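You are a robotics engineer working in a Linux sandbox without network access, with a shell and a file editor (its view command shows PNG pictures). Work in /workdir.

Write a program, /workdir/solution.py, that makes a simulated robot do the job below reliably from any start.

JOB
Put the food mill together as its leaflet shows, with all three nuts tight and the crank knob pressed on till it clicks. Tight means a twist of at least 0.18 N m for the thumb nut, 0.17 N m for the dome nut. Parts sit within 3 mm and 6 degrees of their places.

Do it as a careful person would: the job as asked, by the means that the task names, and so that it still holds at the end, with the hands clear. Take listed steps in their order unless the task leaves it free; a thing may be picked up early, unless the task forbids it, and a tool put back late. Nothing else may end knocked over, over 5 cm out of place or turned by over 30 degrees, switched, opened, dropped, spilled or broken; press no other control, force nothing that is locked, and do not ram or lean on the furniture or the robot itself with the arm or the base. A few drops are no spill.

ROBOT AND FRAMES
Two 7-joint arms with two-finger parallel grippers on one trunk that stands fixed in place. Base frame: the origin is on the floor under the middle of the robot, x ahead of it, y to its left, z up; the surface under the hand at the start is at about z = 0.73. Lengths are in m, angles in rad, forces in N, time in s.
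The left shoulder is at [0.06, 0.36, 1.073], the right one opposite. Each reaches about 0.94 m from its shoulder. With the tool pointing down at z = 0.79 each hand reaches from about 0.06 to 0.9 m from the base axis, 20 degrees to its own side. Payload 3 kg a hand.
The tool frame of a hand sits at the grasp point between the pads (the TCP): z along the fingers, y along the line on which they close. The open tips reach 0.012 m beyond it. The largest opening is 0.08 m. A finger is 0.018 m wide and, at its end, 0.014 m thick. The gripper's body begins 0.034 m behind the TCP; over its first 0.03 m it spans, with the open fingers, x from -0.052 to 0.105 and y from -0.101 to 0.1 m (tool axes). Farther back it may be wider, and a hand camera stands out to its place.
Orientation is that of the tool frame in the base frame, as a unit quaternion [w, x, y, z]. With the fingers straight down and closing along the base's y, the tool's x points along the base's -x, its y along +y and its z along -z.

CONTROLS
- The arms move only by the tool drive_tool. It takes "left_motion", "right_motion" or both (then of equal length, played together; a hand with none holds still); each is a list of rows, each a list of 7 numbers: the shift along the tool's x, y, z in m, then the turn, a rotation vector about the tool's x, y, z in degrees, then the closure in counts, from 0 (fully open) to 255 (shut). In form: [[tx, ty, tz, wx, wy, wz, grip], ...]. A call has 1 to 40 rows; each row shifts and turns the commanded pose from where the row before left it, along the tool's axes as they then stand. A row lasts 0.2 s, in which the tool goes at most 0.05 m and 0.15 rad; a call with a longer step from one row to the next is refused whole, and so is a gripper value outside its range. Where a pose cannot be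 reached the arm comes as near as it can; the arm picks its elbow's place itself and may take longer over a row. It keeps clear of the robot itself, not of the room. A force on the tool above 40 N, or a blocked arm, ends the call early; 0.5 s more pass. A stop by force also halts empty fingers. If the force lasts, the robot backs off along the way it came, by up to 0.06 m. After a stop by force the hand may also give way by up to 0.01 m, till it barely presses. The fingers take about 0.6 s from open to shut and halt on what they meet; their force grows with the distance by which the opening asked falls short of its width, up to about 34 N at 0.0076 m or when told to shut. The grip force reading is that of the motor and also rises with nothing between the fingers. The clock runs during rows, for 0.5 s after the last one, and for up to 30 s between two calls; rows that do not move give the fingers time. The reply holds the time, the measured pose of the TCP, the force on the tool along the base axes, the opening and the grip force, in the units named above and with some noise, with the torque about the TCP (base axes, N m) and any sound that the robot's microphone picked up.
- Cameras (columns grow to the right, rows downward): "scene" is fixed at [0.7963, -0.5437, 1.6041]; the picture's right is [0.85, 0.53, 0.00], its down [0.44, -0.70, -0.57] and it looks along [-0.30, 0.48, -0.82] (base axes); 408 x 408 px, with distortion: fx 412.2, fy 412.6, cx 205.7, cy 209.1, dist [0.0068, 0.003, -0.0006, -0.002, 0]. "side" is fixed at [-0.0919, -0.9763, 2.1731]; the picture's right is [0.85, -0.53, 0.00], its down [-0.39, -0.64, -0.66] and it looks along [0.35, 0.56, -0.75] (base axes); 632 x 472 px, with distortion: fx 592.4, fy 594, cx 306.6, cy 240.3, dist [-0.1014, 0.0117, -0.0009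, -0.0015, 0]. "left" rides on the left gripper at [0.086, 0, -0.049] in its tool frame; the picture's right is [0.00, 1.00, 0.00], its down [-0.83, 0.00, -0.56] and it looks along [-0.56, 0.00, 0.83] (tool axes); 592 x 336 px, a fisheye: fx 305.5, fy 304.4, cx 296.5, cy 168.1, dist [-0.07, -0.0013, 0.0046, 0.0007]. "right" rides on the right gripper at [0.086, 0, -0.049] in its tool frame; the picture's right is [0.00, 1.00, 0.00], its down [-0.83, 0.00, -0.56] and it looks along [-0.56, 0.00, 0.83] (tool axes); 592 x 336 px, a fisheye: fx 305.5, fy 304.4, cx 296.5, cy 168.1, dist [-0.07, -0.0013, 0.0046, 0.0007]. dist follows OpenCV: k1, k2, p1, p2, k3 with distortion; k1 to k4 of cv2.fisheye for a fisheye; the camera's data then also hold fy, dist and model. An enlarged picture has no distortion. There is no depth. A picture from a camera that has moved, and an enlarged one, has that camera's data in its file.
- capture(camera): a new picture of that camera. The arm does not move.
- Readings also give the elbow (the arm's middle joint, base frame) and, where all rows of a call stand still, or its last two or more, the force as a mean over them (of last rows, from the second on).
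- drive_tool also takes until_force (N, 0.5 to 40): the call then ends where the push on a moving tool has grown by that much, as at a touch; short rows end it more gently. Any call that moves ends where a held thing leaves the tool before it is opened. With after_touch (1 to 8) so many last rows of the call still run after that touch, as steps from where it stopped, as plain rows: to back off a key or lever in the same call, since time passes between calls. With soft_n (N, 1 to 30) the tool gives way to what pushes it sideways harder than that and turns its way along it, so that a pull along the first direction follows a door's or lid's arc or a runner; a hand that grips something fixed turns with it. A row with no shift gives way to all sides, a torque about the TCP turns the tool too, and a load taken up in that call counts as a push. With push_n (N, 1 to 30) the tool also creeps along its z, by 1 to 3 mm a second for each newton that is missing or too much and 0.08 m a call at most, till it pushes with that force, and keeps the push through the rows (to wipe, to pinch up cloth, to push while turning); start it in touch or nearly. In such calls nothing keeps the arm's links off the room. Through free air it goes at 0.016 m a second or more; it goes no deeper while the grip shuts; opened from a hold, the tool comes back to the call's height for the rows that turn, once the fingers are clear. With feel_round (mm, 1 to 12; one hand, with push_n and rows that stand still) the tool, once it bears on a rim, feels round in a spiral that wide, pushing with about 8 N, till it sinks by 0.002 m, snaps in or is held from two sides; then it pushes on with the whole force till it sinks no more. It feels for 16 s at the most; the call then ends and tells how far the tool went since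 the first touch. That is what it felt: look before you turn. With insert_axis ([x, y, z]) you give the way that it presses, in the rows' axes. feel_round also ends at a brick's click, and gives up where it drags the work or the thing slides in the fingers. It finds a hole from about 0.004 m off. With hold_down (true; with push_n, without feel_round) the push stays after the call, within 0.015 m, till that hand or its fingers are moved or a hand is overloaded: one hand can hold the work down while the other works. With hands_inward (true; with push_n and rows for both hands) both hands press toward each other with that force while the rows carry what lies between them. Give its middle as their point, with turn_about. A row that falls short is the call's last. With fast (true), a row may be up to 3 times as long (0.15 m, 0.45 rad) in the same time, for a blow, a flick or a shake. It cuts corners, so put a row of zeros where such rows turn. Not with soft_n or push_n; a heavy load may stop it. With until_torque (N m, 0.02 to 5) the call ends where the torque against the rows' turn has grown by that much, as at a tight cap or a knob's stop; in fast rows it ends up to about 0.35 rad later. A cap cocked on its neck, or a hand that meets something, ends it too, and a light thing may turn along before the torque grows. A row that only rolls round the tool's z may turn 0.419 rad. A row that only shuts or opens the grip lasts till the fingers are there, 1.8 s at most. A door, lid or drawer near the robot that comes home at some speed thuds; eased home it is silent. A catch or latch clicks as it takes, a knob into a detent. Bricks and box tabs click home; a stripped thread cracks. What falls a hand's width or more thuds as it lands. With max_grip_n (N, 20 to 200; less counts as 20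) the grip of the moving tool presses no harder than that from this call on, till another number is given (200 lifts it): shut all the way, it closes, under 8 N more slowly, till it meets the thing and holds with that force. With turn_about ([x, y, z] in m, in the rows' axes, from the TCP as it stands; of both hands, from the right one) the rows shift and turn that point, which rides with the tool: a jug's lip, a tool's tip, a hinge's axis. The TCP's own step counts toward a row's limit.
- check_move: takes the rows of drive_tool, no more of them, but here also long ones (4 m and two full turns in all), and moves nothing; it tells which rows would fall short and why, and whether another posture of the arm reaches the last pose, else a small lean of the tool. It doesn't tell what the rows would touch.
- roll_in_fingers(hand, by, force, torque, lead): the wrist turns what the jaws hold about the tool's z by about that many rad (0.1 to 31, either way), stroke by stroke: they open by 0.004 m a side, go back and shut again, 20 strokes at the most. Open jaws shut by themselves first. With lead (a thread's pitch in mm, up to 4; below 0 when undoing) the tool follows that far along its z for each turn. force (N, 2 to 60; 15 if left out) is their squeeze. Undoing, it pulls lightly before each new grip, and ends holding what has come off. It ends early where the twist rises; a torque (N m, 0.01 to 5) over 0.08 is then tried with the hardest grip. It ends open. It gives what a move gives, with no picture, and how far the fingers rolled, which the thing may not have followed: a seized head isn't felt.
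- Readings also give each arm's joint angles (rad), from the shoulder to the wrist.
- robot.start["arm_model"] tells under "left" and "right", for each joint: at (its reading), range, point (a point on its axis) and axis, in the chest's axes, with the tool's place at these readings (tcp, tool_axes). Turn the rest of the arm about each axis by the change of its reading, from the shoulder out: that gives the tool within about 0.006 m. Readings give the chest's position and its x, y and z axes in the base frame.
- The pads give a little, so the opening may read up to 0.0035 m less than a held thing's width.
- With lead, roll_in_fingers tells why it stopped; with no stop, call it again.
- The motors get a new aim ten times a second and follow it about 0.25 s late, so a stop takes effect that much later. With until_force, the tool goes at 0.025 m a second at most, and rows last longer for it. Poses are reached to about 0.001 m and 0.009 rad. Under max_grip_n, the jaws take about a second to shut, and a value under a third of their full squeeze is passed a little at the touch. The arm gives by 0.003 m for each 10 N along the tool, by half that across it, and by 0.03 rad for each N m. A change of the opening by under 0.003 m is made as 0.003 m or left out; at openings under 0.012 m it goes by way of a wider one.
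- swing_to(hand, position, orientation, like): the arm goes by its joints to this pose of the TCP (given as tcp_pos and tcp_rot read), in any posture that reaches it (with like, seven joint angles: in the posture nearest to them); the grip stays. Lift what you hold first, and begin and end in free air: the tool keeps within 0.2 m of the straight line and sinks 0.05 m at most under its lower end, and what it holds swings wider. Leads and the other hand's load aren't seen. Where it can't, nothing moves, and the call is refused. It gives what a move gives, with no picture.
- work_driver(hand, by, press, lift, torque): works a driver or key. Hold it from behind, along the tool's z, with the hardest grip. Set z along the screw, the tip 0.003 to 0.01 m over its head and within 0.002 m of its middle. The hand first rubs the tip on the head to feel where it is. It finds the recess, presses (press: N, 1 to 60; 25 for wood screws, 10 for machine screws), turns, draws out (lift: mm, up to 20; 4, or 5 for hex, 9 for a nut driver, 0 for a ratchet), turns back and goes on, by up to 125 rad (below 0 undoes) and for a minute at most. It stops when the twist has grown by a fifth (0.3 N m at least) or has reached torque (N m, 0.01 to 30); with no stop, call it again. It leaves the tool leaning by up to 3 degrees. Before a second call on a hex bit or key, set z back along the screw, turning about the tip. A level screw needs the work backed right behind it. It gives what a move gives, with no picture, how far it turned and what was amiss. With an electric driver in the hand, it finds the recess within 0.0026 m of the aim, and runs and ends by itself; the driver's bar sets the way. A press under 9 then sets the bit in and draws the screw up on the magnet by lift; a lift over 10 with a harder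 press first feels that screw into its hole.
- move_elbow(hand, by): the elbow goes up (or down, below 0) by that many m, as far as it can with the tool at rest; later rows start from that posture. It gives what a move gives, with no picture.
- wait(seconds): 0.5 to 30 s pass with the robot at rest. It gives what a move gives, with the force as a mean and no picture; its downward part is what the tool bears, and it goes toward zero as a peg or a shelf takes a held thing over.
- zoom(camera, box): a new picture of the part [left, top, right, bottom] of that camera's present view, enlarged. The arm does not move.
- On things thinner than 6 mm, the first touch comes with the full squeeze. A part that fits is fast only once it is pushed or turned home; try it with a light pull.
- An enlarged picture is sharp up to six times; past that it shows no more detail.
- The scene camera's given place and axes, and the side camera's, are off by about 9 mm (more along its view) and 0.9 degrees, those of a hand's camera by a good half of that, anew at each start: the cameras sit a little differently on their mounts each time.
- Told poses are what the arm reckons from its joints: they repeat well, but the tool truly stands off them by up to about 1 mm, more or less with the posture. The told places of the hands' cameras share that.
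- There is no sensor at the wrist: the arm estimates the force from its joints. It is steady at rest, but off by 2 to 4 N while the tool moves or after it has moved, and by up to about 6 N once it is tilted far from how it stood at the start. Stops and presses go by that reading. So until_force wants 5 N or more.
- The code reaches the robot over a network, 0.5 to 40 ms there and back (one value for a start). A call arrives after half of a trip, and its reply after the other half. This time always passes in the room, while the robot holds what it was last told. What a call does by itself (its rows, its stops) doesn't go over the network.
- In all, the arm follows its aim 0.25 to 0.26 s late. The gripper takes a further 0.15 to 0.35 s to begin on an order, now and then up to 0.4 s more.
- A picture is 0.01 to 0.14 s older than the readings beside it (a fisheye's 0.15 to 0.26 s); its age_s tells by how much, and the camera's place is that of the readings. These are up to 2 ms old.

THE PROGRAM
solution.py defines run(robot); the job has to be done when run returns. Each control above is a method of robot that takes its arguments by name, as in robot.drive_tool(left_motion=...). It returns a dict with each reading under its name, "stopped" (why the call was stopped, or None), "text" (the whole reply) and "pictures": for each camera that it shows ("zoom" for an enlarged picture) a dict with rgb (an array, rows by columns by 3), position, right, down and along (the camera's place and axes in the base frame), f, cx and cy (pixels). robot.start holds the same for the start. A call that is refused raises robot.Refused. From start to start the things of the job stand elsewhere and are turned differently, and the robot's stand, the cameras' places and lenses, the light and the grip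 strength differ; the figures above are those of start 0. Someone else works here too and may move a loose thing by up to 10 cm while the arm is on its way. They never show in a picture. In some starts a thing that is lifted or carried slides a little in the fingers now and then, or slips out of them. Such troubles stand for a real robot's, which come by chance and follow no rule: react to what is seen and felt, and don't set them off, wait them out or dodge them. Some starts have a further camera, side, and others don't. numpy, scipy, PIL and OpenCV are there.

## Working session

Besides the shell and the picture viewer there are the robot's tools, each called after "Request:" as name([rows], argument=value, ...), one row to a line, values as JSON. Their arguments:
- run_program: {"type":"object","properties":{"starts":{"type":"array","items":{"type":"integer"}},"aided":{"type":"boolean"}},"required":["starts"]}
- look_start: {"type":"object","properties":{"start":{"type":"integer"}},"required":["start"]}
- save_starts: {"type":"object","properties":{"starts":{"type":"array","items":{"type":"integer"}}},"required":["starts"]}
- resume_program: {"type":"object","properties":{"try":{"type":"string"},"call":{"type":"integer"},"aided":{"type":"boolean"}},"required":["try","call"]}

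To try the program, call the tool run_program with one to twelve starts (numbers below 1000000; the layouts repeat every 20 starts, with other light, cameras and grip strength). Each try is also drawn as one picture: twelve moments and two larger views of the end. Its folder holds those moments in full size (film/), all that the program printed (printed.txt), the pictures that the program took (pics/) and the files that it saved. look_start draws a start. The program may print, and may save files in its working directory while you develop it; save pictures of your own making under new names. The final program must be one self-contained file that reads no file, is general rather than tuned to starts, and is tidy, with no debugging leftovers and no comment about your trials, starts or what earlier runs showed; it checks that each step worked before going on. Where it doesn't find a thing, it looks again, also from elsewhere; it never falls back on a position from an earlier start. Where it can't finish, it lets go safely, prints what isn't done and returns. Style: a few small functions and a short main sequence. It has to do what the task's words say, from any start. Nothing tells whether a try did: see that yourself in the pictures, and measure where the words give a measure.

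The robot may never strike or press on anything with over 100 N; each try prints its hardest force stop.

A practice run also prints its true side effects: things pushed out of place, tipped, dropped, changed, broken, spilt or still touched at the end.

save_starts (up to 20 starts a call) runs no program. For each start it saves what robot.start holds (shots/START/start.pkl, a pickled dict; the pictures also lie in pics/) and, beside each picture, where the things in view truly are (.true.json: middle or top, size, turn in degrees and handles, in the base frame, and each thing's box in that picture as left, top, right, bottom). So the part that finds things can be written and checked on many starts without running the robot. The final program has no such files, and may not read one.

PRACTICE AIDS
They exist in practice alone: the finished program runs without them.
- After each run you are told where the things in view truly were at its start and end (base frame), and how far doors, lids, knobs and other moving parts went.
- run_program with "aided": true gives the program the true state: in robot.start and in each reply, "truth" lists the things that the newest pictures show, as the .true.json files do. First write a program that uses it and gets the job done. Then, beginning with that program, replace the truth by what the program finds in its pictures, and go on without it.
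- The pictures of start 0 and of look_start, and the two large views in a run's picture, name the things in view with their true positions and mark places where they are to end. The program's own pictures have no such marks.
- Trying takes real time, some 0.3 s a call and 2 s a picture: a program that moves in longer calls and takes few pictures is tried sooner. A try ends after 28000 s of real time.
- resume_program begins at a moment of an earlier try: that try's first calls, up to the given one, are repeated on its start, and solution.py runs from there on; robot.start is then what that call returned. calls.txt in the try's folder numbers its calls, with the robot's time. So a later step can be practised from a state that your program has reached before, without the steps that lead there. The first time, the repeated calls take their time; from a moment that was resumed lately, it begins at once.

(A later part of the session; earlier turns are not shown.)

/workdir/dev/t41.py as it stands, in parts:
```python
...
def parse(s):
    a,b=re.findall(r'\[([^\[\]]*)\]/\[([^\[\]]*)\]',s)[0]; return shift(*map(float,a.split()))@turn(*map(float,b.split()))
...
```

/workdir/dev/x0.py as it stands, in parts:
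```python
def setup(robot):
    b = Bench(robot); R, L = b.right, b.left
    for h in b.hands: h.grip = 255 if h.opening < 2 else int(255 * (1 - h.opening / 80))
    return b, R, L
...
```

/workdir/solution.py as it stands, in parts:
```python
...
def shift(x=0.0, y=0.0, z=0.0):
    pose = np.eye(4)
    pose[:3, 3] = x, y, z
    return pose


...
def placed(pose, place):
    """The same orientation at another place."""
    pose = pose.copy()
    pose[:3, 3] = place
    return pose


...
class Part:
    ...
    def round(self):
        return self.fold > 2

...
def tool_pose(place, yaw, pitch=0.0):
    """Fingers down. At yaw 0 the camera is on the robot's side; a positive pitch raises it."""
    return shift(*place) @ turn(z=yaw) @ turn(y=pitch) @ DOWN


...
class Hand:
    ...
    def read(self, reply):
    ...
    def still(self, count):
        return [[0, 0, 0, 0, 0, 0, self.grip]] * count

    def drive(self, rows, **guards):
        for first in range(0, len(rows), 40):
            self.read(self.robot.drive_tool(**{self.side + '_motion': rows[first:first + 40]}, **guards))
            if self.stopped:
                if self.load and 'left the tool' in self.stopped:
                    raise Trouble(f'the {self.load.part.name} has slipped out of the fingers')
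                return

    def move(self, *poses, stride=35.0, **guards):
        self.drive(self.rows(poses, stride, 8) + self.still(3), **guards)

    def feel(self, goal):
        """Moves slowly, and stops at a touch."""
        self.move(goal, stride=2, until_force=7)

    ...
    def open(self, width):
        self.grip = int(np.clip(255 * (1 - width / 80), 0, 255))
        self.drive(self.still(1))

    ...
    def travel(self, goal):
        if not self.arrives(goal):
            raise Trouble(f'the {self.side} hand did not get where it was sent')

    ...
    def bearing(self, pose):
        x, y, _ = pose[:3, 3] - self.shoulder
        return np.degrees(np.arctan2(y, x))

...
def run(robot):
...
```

```bash
cd /workdir && for d in runs/02[4-5]_* runs/02[89]_* runs/03* runs/04[01]_* runs/043_* ; do echo "=== $d"; python3 - "$d" <<'P'
import sys
s=open(sys.argv[1]+'/solution.py').read()
i=s.rfind('def run(robot)')
body=s[i:]
print(body[:1100] if 'Giving up' not in body else '(main)')
try: p=open(sys.argv[1]+'/printed.txt').read()
except: p=''
print('->', '\n'.join(l[:170] for l in p.split('\n')[:9]))
P
done | head -c 29000
```

```text
=== runs/024_start12
def run(robot):
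    hand = Hand(robot, 'right')
    print('pose', hand.pose[:3, 3], hand.yaw_and_lean(hand.pose), robot.start['right_joint angles'], robot.start['right_elbow'], robot.start['left_tcp_pos'])
    print({k: [j['range'] for j in v] if isinstance(v, list) else (v if k != 'left' else '') for k, v in robot.start.get('arm_model', {}).items()} if 0 else '')
    place = np.array([466, 149, 755.0]); pose = shift(*place)
    for yaw in hand.bearing(pose) + np.arange(-150, 181, 30):
        tool = viewpoint(place, yaw, 5, 330)
        for stride, sweep in ((400, 90), (60, 15)):
            rows = hand.rows(hand.route(tool), stride, sweep)
            if len(rows) > 40: continue
            text = robot.check_move(right_motion=rows)['text']
            print(round(yaw), tool[:3, 3].round(), 'awk', round(hand.awkward(tool), 1), 'str', round(hand.stretch(tool)), len(rows), '|', text[:420].replace('\n', ' '))

-> pose [440.5  72.7 985.5] (np.float64(71.42211669202186), array([-4.92,  1.54,  0.  ])) [2.836, -0.689, -1.796, 1.951, -0.744, 1.227, 0.101] [0.2891, -0.348, 1.3052] [0.33

-99 [478. 228. 987.] awk 22.4 str 628 5 | right hand would fall short: row 2, 3, 4, 5 (row 2: joint 1 at its end (1 is at the shoulder); short by 0.027 m and 0.454 rad; a
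-99 [478. 228. 987.] awk 22.4 str 628 15 | right hand would fall short: row 4, 5, 6, 7, 8, 9, 10, 11, 12, 13, 14, 15 (row 4: joint 1 at its end (1 is at the shoulder); sh
-69 [437. 223. 987.] awk 14.8 str 608 4 | right hand would fall short: row 2, 3, 4 (row 2: joint 1 at its end (1 is at the shoulder); short by 0.05 m and 0.803 rad; anoth
-69 [437. 223. 987.] awk 14.8 str 608 12 | right hand would fall short: row 3, 4, 5, 6, 7, 8, 9, 10, 11, 12 (row 3: joint 1 at its end (1 is at the shoulder); short by 0.
-39 [404. 199. 987.] awk 6.9 str 579 4 | right hand would fall short: row 2, 3, 4 (row 2: joint 1 at its end (1 is at the shoulder); short by 0.038 m and 0.541 rad; anoth
-39 [404. 199. 987.] awk 6.9 str 579 10 | right hand would fall short: row 3, 4, 5, 6, 7, 8, 9, 10 (row 3: joint 1 at its end (1 is at the shoulder); short by 0.004 m and
-9 [387. 161. 987.] awk 1.9 str 549 3 | right hand would fall short: row 2, 3 (row 2: joint 1 at its end (1 is at the shoulder); short by 0.073 m and 0.977 rad; another p
=== runs/025_start12
def run(robot):
    hand = Hand(robot, 'right')
    def show(w): print(w, hand.pose[:3, 3].round(), round(hand.yaw_and_lean(hand.pose)[0]), hand.reply['right_joint angles'], hand.reply['right_elbow'], hand.reply['time_s'])
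    show('now')
    place = np.array([466, 149, 755.0]); pose = shift(*place)
    def opts():
        print([(round(yaw), hand.reaches(viewpoint(place, yaw, 5, 330))) for yaw in hand.bearing(pose) + np.arange(-90, 181, 30)])
    hand.park(); show('parked'); opts()
    x, y, z, w = Rotation.from_matrix(hand.home[:3, :3]).as_quat()
    try:
        r = hand.read(robot.swing_to(hand='right', position=(hand.home[:3, 3] / 1000).tolist(), orientation=[w, x, y, z], like=[0.178, -0.229, 0.126, 2.189, 0.03, 1.18, 0.288]))
        print(r['text'][:300]); show('swung')
    except robot.Refused as e: print('refused', e)
    opts()
    mill = np.array([579, -301, 850.])
    for k in range(3):
        for p, yaws in ((place, (60, 140, -10)), (mill, (0, 80, -70))):
            for yaw in yaws:
                t = viewpoint(p, yaw, 5, 330)
                if hand.reaches(t): hand.
-> now [441.  73. 985.] 71 [2.836, -0.689, -1.796, 1.951, -0.744, 1.227, 0.101] [0.2891, -0.3478, 1.305] 1183.6
parked [ 330. -500. 1100.] 0 [0.77, -1.398, -0.831, 2.616, -0.833, 1.758, 0.382] [-0.1149, -0.6141, 1.1819] 1189.5
[(-39, True), (-9, True), (21, True), (51, True), (81, True), (111, True), (141, True), (171, True), (201, True), (231, True)]
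time_s: 1191.8
left_tcp_pos: [0.3304, 0.4998, 1.0991]
left_tcp_rot: [0.003, -0.002, 1.0, 0.0]
left_force: [0.8, 1.0, -1.0]
left_ft_torque: [-0.08, 0.09, -0.1]
left_opening: 0.08
=== runs/028_start70
def run(robot):
    b, R, L = setup(robot); state(robot, R, L, 'start')
    stop = L.pose.copy(); L.move(stop @ shift(z=-60), stride=12)
    place = R.pose[:3, 3].copy(); yaw = R.yaw_and_lean(R.pose)[0]
    R.open(0); state(robot, R, L, 'gripped')
    for k in range(5):
        yaw -= 10.3; R.move(tool_pose(place, yaw)); state(robot, R, L, 'cw')
    L.move(stop, stride=5, until_force=9)
    for k in range(20):
        yaw += 8 if k < 1 else 3.3; R.move(tool_pose(place, yaw)); state(robot, R, L, 'ccw')

-> start crank-rotor 6.0 nut-rotor 175.0 crank 149.0 ([485, -213, 883], 0) nut ([513, -231, 887], 0) Tz -0.08 FL [-2.3, 0.6, 3.1] yaw 150.7 
gripped crank-rotor 6.0 nut-rotor 175.0 crank 149.0 ([485, -212, 883], 1) nut ([514, -230, 887], 1) Tz -0.06 FL [-1.2, -0.2, 1.5] yaw 150.8 
cw crank-rotor 6.0 nut-rotor 175.0 crank 138.0 ([489, -208, 884], 1) nut ([514, -230, 887], 1) Tz -0.03 FL [-1.1, -0.3, 1.5] yaw 140.4 
cw crank-rotor 5.0 nut-rotor 174.0 crank 126.0 ([494, -202, 883], 0) nut ([514, -229, 887], 0) Tz -0.12 FL [-1.4, -0.6, 1.6] yaw 129.8 
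cw crank-rotor 5.0 nut-rotor 174.0 crank 116.0 ([499, -199, 883], 0) nut ([514, -229, 887], 0) Tz -0.19 FL [-1.6, -0.6, 1.6] yaw 120.0 
cw crank-rotor 5.0 nut-rotor 174.0 crank 105.0 ([505, -196, 883], 1) nut ([514, -229, 887], 1) Tz -0.23 FL [-1.6, -0.5, 1.7] yaw 109.3 
cw crank-rotor 6.0 nut-rotor 175.0 crank 96.0 ([511, -195, 883], 1) nut ([514, -229, 887], 1) Tz -0.05 FL [-1.5, -0.5, 1.8] yaw 99.6 
ccw crank-rotor 6.0 nut-rotor 175.0 crank 103.0 ([507, -197, 883], 1) nut ([515, -230, 887], 1) Tz -0.01 FL [-1.1, -0.8, 1.8] yaw 106.8 
ccw crank-rotor 5.0 nut-rotor 174.0 crank 106.0 ([504, -197, 883], 1) nut ([514, -229, 887], 1) Tz 0.05 FL [-1.4, -0.2, 1.4] yaw 110.5 
=== runs/029_start70
def run(robot):
    b, R, L = setup(robot); state(robot, R, L, 'start')
    stop = L.pose.copy(); L.move(stop @ shift(z=-110), stride=12); L.move(shift(z=100, y=100) @ L.pose)
    place = R.pose[:3, 3].copy(); yaw = R.yaw_and_lean(R.pose)[0]
    for force in (4, 8, 12, 16, 20, 25):
        R.move(tool_pose(R.pose[:3, 3], 130))
        R.open(0); state(robot, R, L, 'gripped')
        R.push(-UP, force)
        R.drive([[0, 0, 0, 0, 0, 15, 255]] * 8, push_n=force); state(robot, R, L, f'push {force} z {R.pose[:3, 3] - place}')
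        R.open(37)
        R.move(tool_pose(place, R.yaw_and_lean(R.pose)[0]))

-> start crank-rotor 0.0 nut-rotor 235.0 crank -1.0 ([549, -232, 879], 9) nut ([515, -231, 893], 3) Tz -0.08 FL [-2.0, 1.0, 2.0] yaw 155.4 
gripped crank-rotor 0.0 nut-rotor 235.0 crank -1.0 ([549, -231, 880], 8) nut ([515, -232, 893], 2) Tz 0.03 FL [-0.8, 0.3, 2.7] yaw 129.9 
push 4 z [-0.4 -0.1 -0.7] crank-rotor 0.0 nut-rotor 236.0 crank -122.0 ([497, -261, 882], 7) nut ([515, -231, 893], 1) Tz 0.05 FL [-0.9, 0.2, 2.8] yaw 10.3 
gripped crank-rotor -1.0 nut-rotor 229.0 crank -52.0 ([537, -258, 880], 8) nut ([516, -231, 893], 2) Tz -0.05 FL [-1.1, 0.5, 2.6] yaw 130.3 
push 8 z [ 0.  -0.8 -2.1] crank-rotor -2.0 nut-rotor 201.0 crank -144.0 ([488, -253, 882], 7) nut ([516, -232, 893], 2) Tz -0.06 FL [-1.0, 0.6, 2.7] yaw 10.3 
gripped crank-rotor -1.0 nut-rotor 194.0 crank -53.0 ([536, -258, 881], 7) nut ([515, -231, 893], 2) Tz -0.04 FL [-0.8, 1.1, 2.8] yaw 130.1 
push 12 z [ 0.5 -0.4 -4.1] crank-rotor -5.0 nut-rotor 171.0 crank -153.0 ([485, -246, 884], 1) nut ([516, -231, 893], 2) Tz -0.04 FL [-0.7, 1.1, 2.6] yaw 10.3 
gripped crank-rotor 0.0 nut-rotor 165.0 crank -54.0 ([536, -259, 880], 7) nut ([515, -231, 893], 1) Tz -0.11 FL [-0.9, 1.1, 2.7] yaw 129.4 
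push 16 z [ 0.6  0.3 -6.1] crank-rotor -7.0 nut-rotor 140.0 crank -155.0 ([484, -245, 884], 0) nut ([515, -231, 893], 2) Tz 0.14 FL [-1.0, 1.1, 2.7] yaw 10.0 
=== runs/030_start70
def run(robot):
    b, R, L = setup(robot); tool = R.pose.copy(); place = tool[:3, 3]; yaw = R.yaw_and_lean(tool)[0]
    for k in range(33):
        R.roll(1, 0.21)
        if k % 8 == 0: st(robot, R, L, f'roll {k}')
        R.move(tool)
    st(robot, R, L, 'rolled')
    for k in range(14):
        R.open(0); R.push(-UP, 9)
        R.drive([[0, 0, 0, 0, 0, 9.5, 255]] * 6, push_n=9, until_torque=0.2); st(robot, R, L, f'push {k} dz {R.pose[2, 3] - place[2]:.1f}')
        stopped = R.stopped
        R.open(37); R.move(tool)
        if stopped: break
    st(robot, R, L, 'open')
    for k in range(12):
        R.roll(1, 0.21); stopped = R.stopped; st(robot, R, L, f'roll'); R.move(tool)
        if stopped: break
    R.roll(0.9, 0.3); st(robot, R, L, 'last')

-> roll 0 c-r 0.0 n-r 232.0 crank -55.0 (880, 8) nut (893, 2) Tz -0.02 
roll 8 c-r 0.0 n-r 307.0 crank 148.0 (881, 6) nut (892, 0) Tz 0.0 
roll 16 c-r 0.0 n-r 236.0 crank 148.0 (881, 7) nut (891, 1) Tz 0.09 
roll 24 c-r 0.0 n-r 160.0 crank 148.0 (881, 7) nut (890, 0) Tz -0.02 
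roll 32 c-r -1.0 n-r 75.0 crank 147.0 (881, 6) nut (888, 0) Tz 0.01 
rolled c-r -1.0 n-r 75.0 crank 147.0 (881, 6) nut (888, 0) Tz 0.03 
push 0 dz -0.1 c-r 0.0 n-r 28.0 crank 151.0 (881, 5) nut (888, 1) Tz 0.11 stopped in row 6 (right hand):
open c-r 0.0 n-r 28.0 crank 151.0 (881, 5) nut (888, 1) Tz -0.07 
roll c-r 1.0 n-r 332.0 crank 149.0 (881, 5) nut (888, 1) Tz 0.01 
=== runs/031_start70
def run(robot):
    b, R, L = setup(robot); tool = R.pose.copy(); place = tool[:3, 3]; yaw = R.yaw_and_lean(tool)[0]
    st(robot, R, L, 'rolled')
    for k in range(12):
        R.open(0); R.push(-UP, 11)
        R.drive([[0, 0, 0, 0, 0, 9.5, 255]] * 6, push_n=11, until_torque=0.4); st(robot, R, L, f'push {k} dz {R.pose[2, 3] - place[2]:.1f}')
        stopped = R.stopped
        R.open(37); R.move(tool)
        if stopped: break
    st(robot, R, L, 'open')
    for k in range(12):
        R.roll(1, 0.21); stopped = R.stopped; st(robot, R, L, f'roll'); R.move(tool)
        if stopped: break
    R.roll(0.9, 0.3); st(robot, R, L, 'last')

-> rolled c-r -1.0 n-r 75.0 crank 147.0 (881, 6) nut (888, 0) Tz 0.03 
push 0 dz -0.3 c-r 1.0 n-r 18.0 crank 149.0 (881, 5) nut (888, 1) Tz 0.15 
push 1 dz -1.9 c-r 0.0 n-r 1.0 crank 148.0 (882, 4) nut (888, 0) Tz 0.02 
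push 2 dz -2.0 c-r 0.0 n-r 346.0 crank 147.0 (882, 4) nut (888, 0) Tz 0.15 
push 3 dz -2.2 c-r 0.0 n-r 329.0 crank 146.0 (882, 4) nut (888, 0) Tz 0.08 
push 4 dz -2.5 c-r 0.0 n-r 325.0 crank 148.0 (882, 3) nut (888, 1) Tz 0.08 
push 5 dz -5.7 c-r 0.0 n-r 314.0 crank 142.0 (881, 4) nut (888, 1) Tz 0.2 stopped in row 5 (right hand):
open c-r 0.0 n-r 314.0 crank 144.0 (881, 5) nut (888, 1) Tz 0.05 
roll c-r 1.0 n-r 260.0 crank 145.0 (881, 5) nut (888, 1) Tz -0.05 
=== runs/032_start70
def run(robot):
    b, R, L = setup(robot); tool = R.pose.copy(); place = tool[:3, 3]; yaw = R.yaw_and_lean(tool)[0]
    st(robot, R, L, 'rolled')
    R.move(shift(z=3.5) @ tool)
    for k in range(12):
        R.open(0); R.push(-UP, 11)
        R.drive([[0, 0, 0, 0, 0, 9.5, 255]] * 6, push_n=11, until_torque=0.4); st(robot, R, L, f'push {k} dz {R.pose[2, 3] - place[2]:.1f}')
        stopped = R.stopped
        R.open(37); R.move(shift(z=3.5) @ tool)
        if stopped: break
    R.move(tool); st(robot, R, L, 'open')
    for k in range(12):
        R.roll(1, 0.21); stopped = R.stopped; st(robot, R, L, f'roll'); R.move(tool)
        if stopped: break
    R.roll(0.9, 0.3); st(robot, R, L, 'last')

-> rolled c-r -1.0 n-r 75.0 crank 147.0 (881, 6) nut (888, 0) Tz 0.03 
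push 0 dz 3.1 c-r 1.0 n-r 18.0 crank 149.0 (881, 5) nut (888, 2) Tz 0.09 
push 1 dz -1.4 c-r 1.0 n-r 326.0 crank 149.0 (882, 3) nut (888, 1) Tz -0.03 
push 2 dz -1.3 c-r -2.0 n-r 288.0 crank 149.0 (882, 3) nut (888, 1) Tz -0.04 
push 3 dz -0.8 c-r 0.0 n-r 232.0 crank 152.0 (882, 4) nut (888, 1) Tz -0.09 
push 4 dz -0.9 c-r 1.0 n-r 175.0 crank 158.0 (882, 3) nut (888, 1) Tz -0.07 
push 5 dz -0.7 c-r 2.0 n-r 119.0 crank 168.0 (883, 2) nut (887, 1) Tz -0.08 
push 6 dz -1.2 c-r 1.0 n-r 62.0 crank 174.0 (883, 2) nut (887, 2) Tz 0.19 
push 7 dz -1.1 c-r 2.0 n-r 5.0 crank -173.0 (883, 1) nut (887, 1) Tz 0.06 
=== runs/033_start70
def run(robot):
    b, R, L = setup(robot); tool = R.pose.copy(); place = tool[:3, 3]
    for k in range(9):
        R.roll(1, 0.21); R.move(tool)
    r = robot.wait(seconds=2); F0 = np.array(r['left_force']); print(F0, nr(robot))
    tangent = np.array([np.sin(np.radians(158)), -np.cos(np.radians(158)), 0])
    for k in range(9):
        R.move(tool_pose(place, 165)); R.open(0); T0 = robot.wait(seconds=1)['right_ft_torque'][2]; out = []
        for j in range(3):
            R.drive([[0, 0, 0, 0, 0, 4, 255]] * 3); heard = R.reply.get('heard')
            r = robot.wait(seconds=1.5)
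            out.append(f"TR {r['right_ft_torque'][2] - T0:.2f} TL {(np.array(r['left_force']) - F0) @ tangent * 0.066:.2f} {heard or ''}")
        print(nr(robot), ' | '.join(out), (R.stopped or '')[:50])
        R.open(37)

-> [-1.1  0.2  2.8] (297.0, 5.0)
(262.0, 6.0) TR -0.05 TL 0.03  | TR -0.08 TL 0.03  | TR -0.14 TL 0.02  
(233.0, 5.0) TR 0.01 TL 0.18  | TR 0.26 TL 0.35  | TR 0.21 TL 0.47  
(199.0, 5.0) TR 0.09 TL 0.20  | TR 0.05 TL 0.23  | TR 0.14 TL 0.25  
(168.0, 6.0) TR 0.43 TL 0.23  | TR 0.34 TL 0.21  | TR 0.35 TL 0.25  
(163.0, 6.0) TR -0.01 TL 0.10  | TR 0.21 TL 0.27  | TR 0.27 TL 0.33  
(163.0, 6.0) TR 0.03 TL 0.09  | TR 0.17 TL 0.32  | TR 0.30 TL 0.27  
(163.0, 6.0) TR 0.00 TL -0.05  | TR 0.38 TL 0.18  | TR 0.26 TL 0.26  
(163.0, 6.0) TR -0.11 TL -0.02  | TR 0.17 TL 0.19  | TR -0.01 TL 0.20  
=== runs/034_start70
def run(robot):
    b, R, L = setup(robot); tool = R.pose.copy(); print(nr(robot))
    for k in range(14):
        R.roll(0.5, 0.21); s = R.stopped; print('soft', nr(robot), (s or '')[:30]); R.move(tool)
        if s: break
    R.roll(0.9, 0.3); print('last', nr(robot), (R.stopped or '')[:30]); R.move(tool)
    for k in range(5):
        r = R.read(robot.roll_in_fingers(hand='right', by=0.9, force=60, torque=0.45, lead=1)); R.grip = int(255 * (1 - R.opening / 80))
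        print('hard', nr(robot), r['fingers rolled'], (R.stopped or '')[:30], r.get('heard'), R.pose[:3, 3] - tool[:3, 3]); R.move(tool)
    print(r['text'][:500])

-> [(79.0, [0.512, -0.131, 0.866]), (70.0, [0.511, -0.331, 0.867]), (-90.0, [0.476, -0.231, 0.799])]
soft [(79.0, [0.512, -0.131, 0.866]), (40.0, [0.512, -0.331, 0.867]), (-90.0, [0.477, -0.232, 0.799])] 
soft [(79.0, [0.512, -0.132, 0.866]), (9.0, [0.512, -0.332, 0.867]), (-90.0, [0.477, -0.232, 0.799])] 
soft [(79.0, [0.512, -0.132, 0.866]), (-20.0, [0.513, -0.332, 0.867]), (-90.0, [0.477, -0.232, 0.799])] 
soft [(79.0, [0.512, -0.132, 0.866]), (-48.0, [0.512, -0.332, 0.867]), (-90.0, [0.477, -0.232, 0.799])] 
soft [(79.0, [0.512, -0.133, 0.866]), (-70.0, [0.512, -0.333, 0.866]), (-90.0, [0.477, -0.233, 0.799])] 
soft [(79.0, [0.512, -0.133, 0.866]), (-87.0, [0.512, -0.333, 0.866]), (-90.0, [0.477, -0.233, 0.799])] the twist at the wrist rose to
last [(78.0, [0.512, -0.134, 0.866]), (-91.0, [0.51, -0.334, 0.866]), (-91.0, [0.476, -0.233, 0.799])] 
hard [(79.0, [0.512, -0.134, 0.866]), (-101.0, [0.511, -0.334, 0.866]), (-90.0, [0.476, -0.234, 0.799])] 0.384 the twist at the wrist rose to None [-0.8 -0.7  0.1]
=== runs/035_start70
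def run(robot):
    b, R, L = setup(robot); dither(robot, R, L)

-> dither [162.5   5.6] 0 [6.0, 5.0, 5.0, 6.0, 6.0, 5.0, 5.0, 5.0, 6.0, 6.0, 6.0, 5.0, 6.0, 6.0, 5.0, 6.0, 6.0, 5.0, 6.0, 6.0, 5.0, 6.0, 6.0, 5.0, 6.0, 6.0, 5.0, 6.0, 6.0, 5

=== runs/036_start70
def run(robot):
    b, R, L = setup(robot); dither(robot, R, L)

-> dither [235.3    6.83] 0 [7.0, 6.0, 7.0, 6.0, 7.0, 7.0, 7.0, 7.0, 7.0, 7.0, 7.0, 7.0, 7.0, 7.0, 7.0, 6.0, 7.0, 7.0, 7.0, 7.0, 6.0, 7.0, 6.0, 7.0, 7.0, 7.0, 7.0, 7.0, 7.0,

=== runs/037_start70
def run(robot):
    b, R, L = setup(robot); tool = R.pose.copy(); place = tool[:3, 3]; ims = []; print(place, L.pose[:3, 3])
    def shot():
        ims.append(np.vstack([cv2.resize(L.look(place - (0, 0, 10), 40).rgb, (380, 380)), cv2.resize(R.look(place - (0, 0, 10), 40).rgb, (380, 380))])); print(nr(robot), R.pose[:3, 3])
    for k in range(9):
        R.roll(1, 0.21); R.move(tool)
    shot(); R.open(0); shot()
    for k in range(2):
        R.drive([[0, 0, 0, 0, 0, 9.5, 255]] * 3); shot()
    cv2.imwrite('look.png', np.hstack(ims)[..., ::-1])

-> [ 515.  -230.6  892.6] [ 467.5 -172.3  879.4]
(293.0, 5.0, 151.0, [0.484, -0.213, 0.883], [0.514, -0.23, 0.887], [0.088, 0.021, 0.03], [0.025, 0.024, 0.017]) [ 515.  -230.4  893.1]
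(293.0, 4.0, 150.0, [0.484, -0.213, 0.883], [0.514, -0.23, 0.887], [0.088, 0.021, 0.03], [0.025, 0.024, 0.017]) [ 515.  -230.4  893.1]
(266.0, 5.0, 150.0, [0.485, -0.213, 0.883], [0.514, -0.23, 0.887], [0.088, 0.021, 0.03], [0.025, 0.024, 0.017]) [ 514.9 -230.8  893. ]
(242.0, 5.0, 146.0, [0.486, -0.211, 0.883], [0.514, -0.23, 0.887], [0.088, 0.021, 0.03], [0.025, 0.024, 0.017]) [ 514.2 -231.1  892.8]

=== runs/038_start70
def run(robot):
    b, R, L = setup(robot); tool = tool_pose((515, -230.6, 892.6), 157); print(nr(robot))
    for k in range(5):
        R.move(tool); a = R.roll(0.9, 0.5); print(a, nr(robot), (R.stopped or '')[:30], R.reply.get('heard'), R.pose[:3, 3] - tool[:3, 3])
    dither(robot, R, L)

-> (236.0, 7.0, 146.0)
0.908 (235.0, 7.0, 146.0)  None [-1.7 -1.6  0.6]
0.908 (235.0, 7.0, 145.0)  None [-2.7 -0.4 -0.8]
0.908 (235.0, 7.0, 146.0)  None [-1.1 -1.3  0.1]
0.908 (236.0, 7.0, 145.0)  None [-2.  -1.7  0.2]
0.908 (235.0, 7.0, 146.0)  None [-1.9 -1.2  0.8]
dither [235.25   7.  ]

=== runs/039_start70
def run(robot):
    b, R, L = setup(robot); place = np.array((515, -230.6, 892.6)); stop = L.pose.copy()
    print([t for t in robot.capture(camera='scene')['truth'] if t['name'] == 'dome nut'])
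    L.move(stop @ shift(z=-60), stride=12)
    R.move(tool_pose(place, 160)); R.open(0); R.move(tool_pose(place, 112)); R.open(37)
    L.move(stop, stride=5, until_force=9); F0 = np.array(robot.wait(seconds=1.5)['left_force'])
    tangent = np.array([np.sin(np.radians(110)), -np.cos(np.radians(110)), 0])
    for k in range(5):
        R.move(tool_pose(place, 105)); R.open(0); out = []
        for j in range(6):
            R.drive([[0, 0, 0, 0, 0, -4, 255]] * 2); r = robot.wait(seconds=1)
            out.append(f"{nr(robot)} {(np.array(r['left_force']) - F0) @ tangent * 0.066:.2f}")
        print(' | '.join(out)); R.open(37)

-> [{'name': 'dome nut', 'centre': [0.514, -0.231, 0.887], 'size': [0.025, 0.024, 0.017], 'yaw': 105.0, 'tilt': 0, 'foot_top_z': [0.878, 0.895]}]
(236, 7, 1) -0.07 | (244, 6, 1) -0.02 | (251, 5, 1) -0.00 | (258, 4, 1) 0.02 | (262, -1, 1) 0.02 | (268, -3, 1) 0.02
(274, -4, 1) 0.02 | (280, -5, 2) 0.01 | (289, -5, 2) -0.00 | (298, -5, 1) 0.02 | (305, -5, 2) 0.02 | (313, -5, 1) 0.02
(320, -5, 2) -0.03 | (328, -5, 2) -0.02 | (336, -5, 2) -0.03 | (344, -5, 2) -0.02 | (352, -5, 2) -0.03 | (1, -4, 1) -0.03
(8, -4, 2) -0.01 | (16, -4, 2) -0.01 | (24, -4, 1) -0.02 | (32, -5, 1) -0.01 | (40, -5, 1) -0.02 | (48, -5, 1) -0.01
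(55, -4, 2) -0.01 | (64, -4, 2) -0.03 | (72, -4, 2) -0.02 | (80, -4, 2) -0.02 | (88, -4, 2) -0.02 | (96, -4, 2) -0.02

=== runs/040_start70
def run(robot):
    b, R, L = setup(robot); place = np.array((515, -230.6, 892.6)); stop = L.pose.copy()
    print([t for t in robot.capture(camera='scene')['truth'] if t['name'] == 'dome nut'])
    L.move(stop @ shift(z=-60), stride=12)
    R.move(tool_pose(place, 160)); R.open(0); R.move(tool_pose(place, 112)); R.open(37)
    L.move(stop, stride=5, until_force=9); F0 = np.array(robot.wait(seconds=1.5)['left_force'])
    tangent = np.array([np.sin(np.radians(110)), -np.cos(np.radians(110)), 0])
    for k in range(5):
        R.move(tool_pose(place, 105)); R.open(0); out = []
        for j in range(6):
            R.drive([[0, 0, 0, 0, 0, -4, 255]] * 2); r = robot.wait(seconds=1)
            out.append(f"{nr(robot)} {(np.array(r['left_force']) - F0) @ tangent * 0.066:.2f}")
        print(' | '.join(out)); R.open(37)

-> [{'name': 'dome nut', 'centre': [0.514, -0.231, 0.887], 'size': [0.025, 0.024, 0.017], 'yaw': 36.0, 'tilt': 0, 'foot_top_z': [0.878, 0.895]}]
(163, 5, 1) -0.16 | (169, 6, 1) -0.15 | (178, 6, 1) -0.14 | (186, 5, 1) -0.06 | (194, 5, 1) -0.05 | (202, 5, 1) -0.01
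(207, 5, 0) -0.15 | (215, 5, 0) -0.09 | (224, 5, 0) -0.02 | (232, 5, 1) -0.01 | (240, 5, 1) 0.02 | (245, 5, 1) -0.15
(245, 4, 1) 0.04 | (250, 4, 1) -0.10 | (258, 3, 1) 0.05 | (262, -1, 1) 0.05 | (267, -4, 1) 0.05 | (273, -6, 1) 0.03
(282, -5, 1) 0.03 | (290, -5, 1) 0.03 | (298, -5, 1) 0.03 | (306, -5, 1) 0.03 | (314, -5, 1) 0.04 | (323, -5, 1) 0.04
(330, -4, 2) 0.04 | (337, -5, 2) 0.03 | (345, -5, 2) 0.03 | (353, -5, 2) 0.03 | (1, -5, 2) 0.04 | (9, -5, 2) 0.02

=== runs/041_start70
def run(robot):
    b, R, L = setup(robot); restore(b, '/workdir/runs/027_start70/plan076.pkl')
    L.move(L.pose @ shift(z=-110), stride=12); L.park(); R.move(shift(z=60) @ R.pose)
    for h in b.hands: h.park(); h.open(80); h.calibrate()
    print('before', nr(robot), crank_twist(b))
    for k in range(5):
        tight = screw_dome_nut(b, dome_nut, b.seat(dome_nut)); print(tight, nr(robot), round(crank_twist(b), 1))

-> before (236.0, 7.0, 146.0) 8.2099312867104
True (235.0, 7.0, 3.0) 7.6
True (235.0, 7.0, 3.0) 8.1
True (235.0, 7.0, 2.0) 7.6
True (235.0, 7.0, 6.0) 7.9
True (236.0, 7.0, 2.0) 8.0

=== runs/043_start73
def run(robot):
    b, R, L = setup(robot); R.posture = [0.178, -0.229, 0.126, 2.189, 0.03, 1.18, 0.288]
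    goal = shift(393.47, 272.95, 786.55) @ turn(139.7, -90.1, 41.); tool = goal @ shift(z=45)
    print(R.pose[:3, 3], R.yaw_and_lean(R.pose), R.joints, R.yaw_and_lean(goal), R.stretch(tool))
    for g in (tool, goal):
        print(robot.check_move(right_motion=R.rows(R.route(g), 400, 90))['text'][:400])
    rows = R.rows(R.route(goal), 35, 8); print(len(rows)); print(robot.check_move(right_motion=rows[:40])['text'][:600])
    R.move(*R.route(goal)); print(R.pose[:3, 3], R.yaw_and_lean(R.pose), R.joints, R.reply['right_elbow'], R.reply['text'].split('chest')[-1][-300:])
    print(robot.check_move(right_motion=R.rows([shift(z=30) @ R.pose], 400, 90))['text'][:600])
    R.park(); print(R.joints)
    print(robot.check_move(right_motion=R.rows(R.route(tool), 400, 90))['text'][:400])
    print(R.arrives(goal), R.joints)

-> [389.9 257.3 869. ] (np.float64(-9.879842362489526), array([0.68, 5.23, 0.  ])) [0.84, 0.735, 0.276, 1.541, -0.124, 0.923, 1.297] (np.float64(114.3597332192985), array([-
every row is in reach
right hand would fall short: row 3, 4 (row 3: the arm would meet the other arm; short by 0.003 m and 0.419 rad; another posture of the arm reaches the last pose)
28
right hand would fall short: row 22, 23, 24, 25, 26, 27, 28 (row 22: the arm would meet the other arm; short by 0.001 m and 0.105 rad; another posture of the arm reaches 
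[392.5 270.7 954.8] (np.float64(100.97511412018252), array([-19.45, -16.14,   0.  ])) [0.942, 0.819, 0.386, 1.18, -0.653, 1.477, -0.353] [0.2009, -0.1129, 1.233]  axes: [
right hand would fall short: row 1 (row 1: the arm would meet the other arm; short by 0.03 m and 0.0 rad; no clear posture reaches the last pose from here; it does with t
[-0.22, -0.836, -0.218, 2.704, -0.173, 1.269, -0.312]
every row is in reach
```

```bash
cd /workdir && for d in runs/04[5-7]_* runs/049_* runs/05[0-2]_* ; do echo "=== $d"; python3 - "$d" <<'P'
import sys
s=open(sys.argv[1]+'/solution.py').read()
i=s.rfind('def run(robot)')
body=s[i:]
print(body[:700] if 'Giving up' not in body else '(main)')
try: p=open(sys.argv[1]+'/printed.txt').read()
except: p=''
print('->', '\n'.join(l[:200] for l in p.split('\n')[:6]))
P
done | head -c 9000; echo; grep -n "def dither" -A14 runs/035_start70/solution.py; grep -n "roll_in\|move_elbow" runs/055_start107/calls.txt | awk '{print $1,$2,$4}' | tr '\n' ';'
```

```text
=== runs/045_start76
def run(robot):
    b, R, L = setup(robot)
    def where():
        T = truths(robot.capture(camera='scene'))
        nuts = [np.array(T[n]['centre']) * 1000 for n in ('thumb nut', 'thumb nut2') if n in T]
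        h = [v for k, v in T.items() if 'hopper' in k or 'mill' in k]
        return min(nuts, key=lambda c: norm(c - R.pose[:3, 3])) if nuts else None, [(np.array(v['centre']) * 1000, v['yaw']) for v in h]
    tool = R.pose.copy()
    print(fmt(tool), R.yaw_and_lean(tool), where())
    for i in range(9):
        R.roll(5, 0.21); p = R.pose.copy(); s = R.stopped
        n, h = where()
        print(i, 'hand', p[:3, 3] - tool[:3, 3], 'yaw %.0f' % R.yaw_and_lean(p)[0], R.yaw_and_lean(p)[1], 
-> [ 650.  -378.7  877.5]/[-135.8  118.    -0.2] (np.float64(98.02693358204209), array([ 0.01, -0.16,  0.  ])) (array([ 649., -379.,  872.]), [(array([ 617., -278.,  799.]), -92.0), (array([ 955., -320.,
0 hand [-0.3 -0.9  0.1] yaw -8 [0. 0. 0.] op 38.5 nut [-1.  -1.3 -5.5] [(array([ 617., -279.,  799.]), -92.0), (array([ 955., -320.,  863.]), -80.0)] None
-1.9]
left_mean force: [0.9, 0.12, -1.97]
left_ft_torque: [0.09, -0.04, -0.06]
left_opening: 0.0801
=== runs/046_start76
def run(robot):
    b, R, L = setup(robot)
    def where():
        T = truths(robot.capture(camera='scene'))
        nuts = [np.array(T[n]['centre']) * 1000 for n in ('thumb nut', 'thumb nut2') if n in T]
        h = T['mill hopper']
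        return min(nuts, key=lambda c: norm(c - R.pose[:3, 3])) if nuts else None, (np.array(h['centre']) * 1000, h['yaw'])
    tool = R.pose.copy(); t0 = tool.copy()
    def go(by, tq):
        nonlocal tool
        R.roll(by, tq); p = R.pose.copy(); s = R.stopped
        n, h = where()
        print('hand', p[:3, 3] - t0[:3, 3], 'nut', None if n is None else n - t0[:3, 3], h, s)
        tool = placed(tool, (*p[:2, 3], tool[2, 3]))
        R.move(tool)
       
-> hand [ 0.1 -0.8 -0.2] nut [-1.  -1.3 -5.5] (array([ 617., -279.,  799.]), -92.0) None
hand [-0.1 -1.1 -1.3] nut [-1.  -1.3 -6.5] (array([ 617., -279.,  799.]), -92.0) None
hand [-0.2 -1.   0. ] nut [-1.  -1.3 -7.5] (array([ 617., -279.,  799.]), -92.0) None
hand [-0.6 -1.3 -0.8] nut [-1.  -1.3 -8.5] (array([ 617., -279.,  799.]), -92.0) None
hand [-0.4 -1.7 -0.8] nut [-2.  -2.3 -9.5] (array([ 616., -280.,  799.]), -92.0) None
hand [-1.6 -1.5  0.1] nut [-2.  -2.3 -9.5] (array([ 616., -279.,  799.]), -92.0) None
=== runs/047_start17
def run(robot):
    b, R, L = setup(robot)
    R.park(); L.park(); L.open(0)
    for x, y in [(408, -249), (390, -120), (400, -310), (480, -80), (700, -300), (700, -60)]:
        axis = shift(x, y, 730 + 40)
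        for off in (0, -25, 25):
            way = L.bearing(axis) + off
            stop = axis @ turn(z=way) @ tool_pose((-74, 0, 150), 0, -55)
            via = tool_pose((560, 260, 1050), way)
            pre = stop @ shift(z=-110)
            can = L.reaches(via, pre, stop)
            a = L.arrives(via); c = L.arrives(pre); L.move(stop, stride=15); d = apart(L.pose, stop); j = np.round(L.joints, 1)
            L.move(L.pose @ shift(z=-110)); e = L.arrives(via)
            try: L.pa
-> 408 -249 0 check True via True pre True stop 0 [-0.9 -0.8  2.   2.2  2.5  0.5 -1.9] back True True
408 -249 -25 check True via True pre True stop 30 [ 2.9 -1.1 -1.7  2.3  1.  -0.5 -2. ] back True True
408 -249 25 check True via True pre True stop 1 [-0.9 -0.9  2.   2.3 -0.2 -0.4  1.2] back True True
390 -120 0 check True via True pre True stop 1 [-0.6 -0.6  1.7  2.5  2.7  0.5 -2.2] back True True
390 -120 -25 check True via True pre True stop 1 [ 2.6 -0.9 -1.8  2.7  0.2 -0.5 -1.3] back True True
390 -120 25 check True via True pre True stop 0 [-0.3 -1.7  1.8  2.5  2.2  0.6 -0.4] back True True
=== runs/049_start85
def run(robot):
    b, R, L = setup(robot); restore(b, '/workdir/runs/048_start85/plan064.pkl')
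    L.posture = [0.361, -0.166, 0.087, 2.131, 0.016, 1.175, 0.442]
    print('R', fmt(R.pose), R.yaw_and_lean(R.pose)[0], R.joints, R.reply['right_elbow'])
    print('L', fmt(L.pose), L.joints, L.reply['left_elbow'])
    def room():
        out = []
        for by in (-60, 20):
            t = robot.check_move(right_motion=R.rows([R.pose @ turn(z=-by)], 400, 10))['text']
            out.append(t[:260].replace('\n', ' '))
        return out
    print('alone', room())
    way, stop = crank_stop(b, L.bearing(b.mill))
    L.open(0)
    for name, detours in (('direct', []), ('detour', [tool_pose((560, 
-> R [ 704.4 -130.   891.9]/[179.3 -14.4   0.2] 170.82474869642135 [-0.215, 0.745, 0.675, 1.634, -0.548, 0.96, -2.327] [0.3269, -0.365, 1.262]
L [ 330.2  619.9 1099.9]/[  -0.2 -179.9   -0. ] [-0.072, -0.686, -0.597, 2.524, -0.387, 1.239, -0.426] [-0.0901, 0.3959, 1.3609]
alone ['every row is in reach', 'every row is in reach']
direct [-1.443, -1.281, 1.963, 1.785, 2.456, 0.578, -1.436] [0.0961, 0.041, 1.133] [0.3269, -0.365, 1.262] ['every row is in reach', 'every row is in reach']
  roll 0.995 None 21.100000000000136 [-0.049, 0.672, 0.466, 1.649, -0.368, 0.908, -1.422] [0.316, -0.3349, 1.2751]
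detour [1.625, 1.15, -1.072, 1.758, 2.435, 0.489, -1.56] [0.1158, 0.052, 1.166] [0.3239, -0.3599, 1.265] ['every row is in reach', 'every row is in reach']
=== runs/050_start85
def run(robot):
    b, R, L = setup(robot); restore(b, '/workdir/runs/048_start85/plan064.pkl')
    L.posture = [0.361, -0.166, 0.087, 2.131, 0.016, 1.175, 0.442]
    t = R.pose.copy(); axis = placed(np.eye(4), b.mill[:3, 3]); way = L.bearing(b.mill)
    def roll(name, yaw):
        R.move(tool_pose(t[:3, 3], yaw)); t0 = R.reply['time_s']; R.roll(1, 0.21)
        print(name, 'rolled', R.reply['fingers rolled'], R.reply['strokes'], R.stopped, '%.0fs' % (R.reply['time_s'] - t0), 'yaw %.0f->%.0f' % (yaw, R.yaw_and_lean(R.pose)[0]), 'j7', R.joints[6], R.reply['left_elbow'], R.reply['right_elbow'])
        R.move(tool_pose(t[:3, 3], yaw))
    roll('alone', way + 208)
    L.open(0)
    S = lambda 
-> alone rolled 0.995 1 None 7s yaw 171->113 j7 -1.428 [-0.0901, 0.3959, 1.3609] [0.3161, -0.335, 1.275]
pre rolled 0.995 1 None 7s yaw 171->113 j7 -1.428 [0.1629, 0.19, 1.332] [0.3159, -0.3341, 1.2739]
back20 rolled 0.995 2 None 32s yaw 171->224 j7 -2.979 [0.1989, 0.133, 1.263] [0.359, -0.4571, 1.1601]
stop rolled 0.995 1 None 8s yaw 171->114 j7 -1.227 [0.209, 0.1251, 1.2448] [0.3368, -0.4011, 1.2401]
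stop yaw200 rolled 0.995 2 None 28s yaw 163->169 j7 -2.145 [0.209, 0.1251, 1.2448] [0.343, -0.4099, 1.2291]
stop yaw190 rolled 0.995 3 None 36s yaw 153->177 j7 -2.203 [0.2081, 0.1251, 1.245] [0.3591, -0.447, 1.1733]
=== runs/051_start85
def run(robot):
    b, R, L = setup(robot); restore(b, '/workdir/runs/048_start85/plan064.pkl')
    L.posture = [0.361, -0.166, 0.087, 2.131, 0.016, 1.175, 0.442]
    t = R.pose.copy(); axis = placed(np.eye(4), b.mill[:3, 3]); way = L.bearing(b.mill)
    def roll(name, yaw, n=6):
        out = []
        for _ in range(n):
            R.move(tool_pose(t[:3, 3], yaw)); t0 = R.reply['time_s']; R.roll(1, 0.21)
            out.append('%.0f%s' % (R.reply['time_s'] - t0, '!' if R.stopped else ''))
        print(name, *out, L.joints, R.reply['left_elbow'], R.reply['right_elbow'], nr(robot))
        R.move(tool_pose(t[:3, 3], yaw))
    L.open(0)
    S = lambda w, d=-74, p=-55, z=150: axis @ turn(z=w
-> pitch63 15 7 7 17 7 7 [1.435, 0.929, -0.841, 1.742, 2.824, 0.431, -2.201] [0.1589, 0.0852, 1.2181] [0.3319, -0.3861, 1.2518] (223.0, 0.0, 161.0)
pitch68 7 7 7 7 7 8 [1.847, 1.719, -1.386, 1.84, 2.852, 0.689, -1.276] [0.0541, 0.0389, 1.0121] [0.3148, -0.3319, 1.2761] (257.0, 0.0, 163.0)
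63 elbow down 7 8 7 7 7 8 [1.843, 1.724, -1.386, 1.848, 2.812, 0.733, -1.244] [0.0549, 0.04, 1.0099] [0.3128, -0.3282, 1.2771] (294.0, 0.0, 162.0)
55 elbow down 7 8 7 8 7 7 [1.784, 1.51, -1.319, 1.82, 2.496, 0.707, -1.23] [0.071, 0.0339, 1.0721] [0.313, -0.3261, 1.2768] (329.0, 0.0, 162.0)
63 way-10 7 7 7 8 7 8 [1.7, 1.36, -1.243, 1.869, 2.712, 0.857, -1.669] [0.097, 0.0381, 1.114] [0.3109, -0.3209, 1.279] (7.0, 0.0, 152.0)

=== runs/052_start17
def run(robot):
    b, R, L = setup(robot)
    R.park(); L.park(); L.open(0)
    for x, y in [(408, -249), (390, -120), (400, -310), (480, -80), (700, -300), (700, -60), (550, -200)]:
        axis = shift(x, y, 730 + 50)
        for off in (0, -12, 12):
            way = L.bearing(axis) + off
            stop = axis @ turn(z=way) @ tool_pose((-74, 0, 150), 0, -60)
            via = tool_pose((560, 260, 1050), way)
            ok = R.arrives(tool_pose((x, y, 730 + 50 + 162), way + 208))
            a = L.arrives(via)
            try: c = stand_at(L, stop)
            except Trouble: c = 'TROUBLE'
            j = np.round(L.joints, 1); el = np.round(L.reply['left_elbow'], 2)
            L.move
-> 408 -249 0 True via True stop True [-0.7 -1.1  1.8  2.2  2.6  0.7 -1.7] [-0.1   0.1   1.19] back True True
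408 -249 -12 True via True stop True [ 2.3  1.  -1.3  2.3  2.5  0.9 -1.9] [-0.06  0.1   1.23] back True True
408 -249 12 True via True stop True [-0.7 -1.1
1460:def dither(robot, R, L):
1461-    place = R.pose[:3, 3].copy(); L.move(L.pose @ shift(z=-110), stride=12); L.move(shift(z=100, y=200) @ L.pose)
1462-    R.move(tool_pose(place, 150)); R.open(0); out = []
1463-    for k in range(30):
1464-        R.drive([[0, 0, 0, 0, 0, 4.37, 255]]); out.append(nr(robot))
1465-    print('dither', np.nanmean(out, 0), np.isnan(out).sum(), [o[1] for o in out])
1466-def run(robot):
1467-    b, R, L = setup(robot); dither(robot, R, L)
205:205 534.7 roll_in_fingers;207:207 558.2 roll_in_fingers;209:209 582.0 roll_in_fingers;211:211 605.9 roll_in_fingers;213:213 629.7 roll_in_fingers;215:215 653.5 roll_in_fingers;217:217 677.3 roll_in_fingers;219:219 697.6 roll_in_fingers;221:221 708.5 roll_in_fingers;223:223 718.0 roll_in_fingers;259:259 822.6 roll_in_fingers;261:261 846.5 roll_in_fingers;263:263 870.3 roll_in_fingers;265:265 894.1 roll_in_fingers;267:267 917.9 roll_in_fingers;269:269 941.7 roll_in_fingers;271:271 965.6 roll_in_fingers;273:273 999.3 roll_in_fingers;275:275 1010.8 roll_in_fingers;277:277 1020.3 roll_in_fingers;370:370 1257.5 move_elbow;372:372 1265.8 roll_in_fingers;374:374 1275.4 roll_in_fingers;376:376 1285.0 roll_in_fingers;378:378 1294.6 roll_in_fingers;380:380 1304.8 roll_in_fingers;382:382 1314.1 roll_in_fingers;384:384 1324.0 roll_in_fingers;386:386 1333.6 roll_in_fingers;388:388 1343.2 roll_in_fingers;390:390 1352.8 roll_in_fingers;392:392 1362.4 roll_in_fingers;394:394 1372.3 roll_in_fingers;396:396 1382.2 roll_in_fingers;398:398 1391.8 roll_in_fingers;400:400 1401.8 roll_in_fingers;402:402 1411.4 roll_in_fingers;404:404 1421.6 roll_in_fingers;406:406 1430.9 roll_in_fingers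;408:408 1440.5 roll_in_fingers;410:410 1449.8 roll_in_fingers;412:412 1459.6 roll_in_fingers;414:414 1469.2 roll_in_fingers;416:416 1478.8 roll_in_fingers;418:418 1488.9 roll_in_fingers;420:420 1498.5 roll_in_fingers;422:422 1507.8 roll_in_fingers;424:424 1517.5 roll_in_fingers;426:426 1527.7 roll_in_fingers;428:428 1537.3 roll_in_fingers;430:430 1547.4 roll_in_fingers;432:432 1557.0 roll_in_fingers;434:434 1567.1 roll_in_fingers;436:436 1576.7 roll_in_fingers;438:438 1586.3 roll_in_fingers;440:440 1595.9 roll_in_fingers;442:442 1605.5 roll_in_fingers;444:444 1614.8 roll_in_fingers;446:446 1624.1 roll_in_fingers;448:448 1633.7 roll_in_fingers;450:450 1643.0 roll_in_fingers;452:452 1652.8 roll_in_fingers;454:454 1662.5 roll_in_fingers;456:456 1671.8 roll_in_fingers;458:458 1691.6 roll_in_fingers;460:460 1711.2 roll_in_fingers;462:462 1720.3 roll_in_fingers;464:464 1729.8 roll_in_fingers;466:466 1738.7 roll_in_fingers;468:468 1748.2 roll_in_fingers;
```

```bash
cd /workdir && cat > dev/x2.py <<'E'
def parts(robot):
    T = {}
    for cam in ('scene', 'right'):
        for t in robot.capture(camera=cam)['truth']:
            if 'centre' not in t: continue
            n = t['name']
            if n == 'thumb nut': n += ' %+d' % round(t['centre'][1] * 10)
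            T[n] = t
    return T
NAMES = ('mill hopper', 'sieve disc', 'paddle rotor', 'cross bar', 'bearing bush', 'crank arm', 'dome nut', 'crank knob')
def show(robot, what):
    T = parts(robot)
    print(what, ' | '.join(f"{n} {np.round(np.array(t['centre']) * 1000).astype(int).tolist()} y{t['yaw']:.0f} t{t['tilt']}" for n, t in T.items() if n in NAMES or n.startswith('thumb')))
    return T
def C(t): return np.array(t['centre']) * 1000
def run(robot):
    b, R, L = setup(robot)
    R.posture = [0.178, -0.229, 0.126, 2.189, 0.03, 1.18, 0.288]
    T = show(robot, 'end')
    bar = C(T['cross bar'])
    R.open(37); R.travel(tool_pose((*bar[:2], 990), R.bearing(shift(*bar)) + 60))
    T = show(robot, 'above')
    for n in [n for n in T if n.startswith('thumb')]:
        p = C(T[n]); yaw = R.bearing(shift(*p)) + 90
        tool = tool_pose((*p[:2], 877), yaw)
        R.travel(shift(z=45) @ tool); R.feel(tool); R.move(tool); R.open(0)
        T0 = np.mean([robot.wait(seconds=1)['right_ft_torque'][2] for _ in range(4)]); out = []
        for k in range(9):
            Q = parts(robot); tq = np.mean([robot.wait(seconds=0.5)['right_ft_torque'][2] for _ in range(4)])
            out.append(f"{k*2}deg T{tq - T0:.2f} nut-hopper {(Q[n]['yaw'] - Q['mill hopper']['yaw']) % 360:.0f}")
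            R.drive([[0, 0, 0, 0, 0, 2, 255]] + R.still(2))
        print(n, ' | '.join(out))
        R.open(37); R.move(shift(z=70) @ R.pose)
    T = show(robot, 'after thumbs')
    p, bar = C(T['dome nut']), C(T['cross bar'])
    tool = tool_pose((*p[:2], 893), T['crank arm']['yaw'] + 0)
    R.travel(shift(z=50) @ tool); R.feel(tool); R.move(tool); R.open(0); show(robot, 'gripped')
    R.move(placed(tool, (*bar[:2], 893)), stride=1); show(robot, 'centred')
    R.open(37); show(robot, 'open'); R.move(shift(z=70) @ R.pose); robot.wait(seconds=20); show(robot, 'later')
E
cat src/*.py dev/hooks.py dev/x0.py dev/x2.py > solution.py && python3 -c "import ast;ast.parse(open('solution.py').read())"
```

```text
(no output)
```

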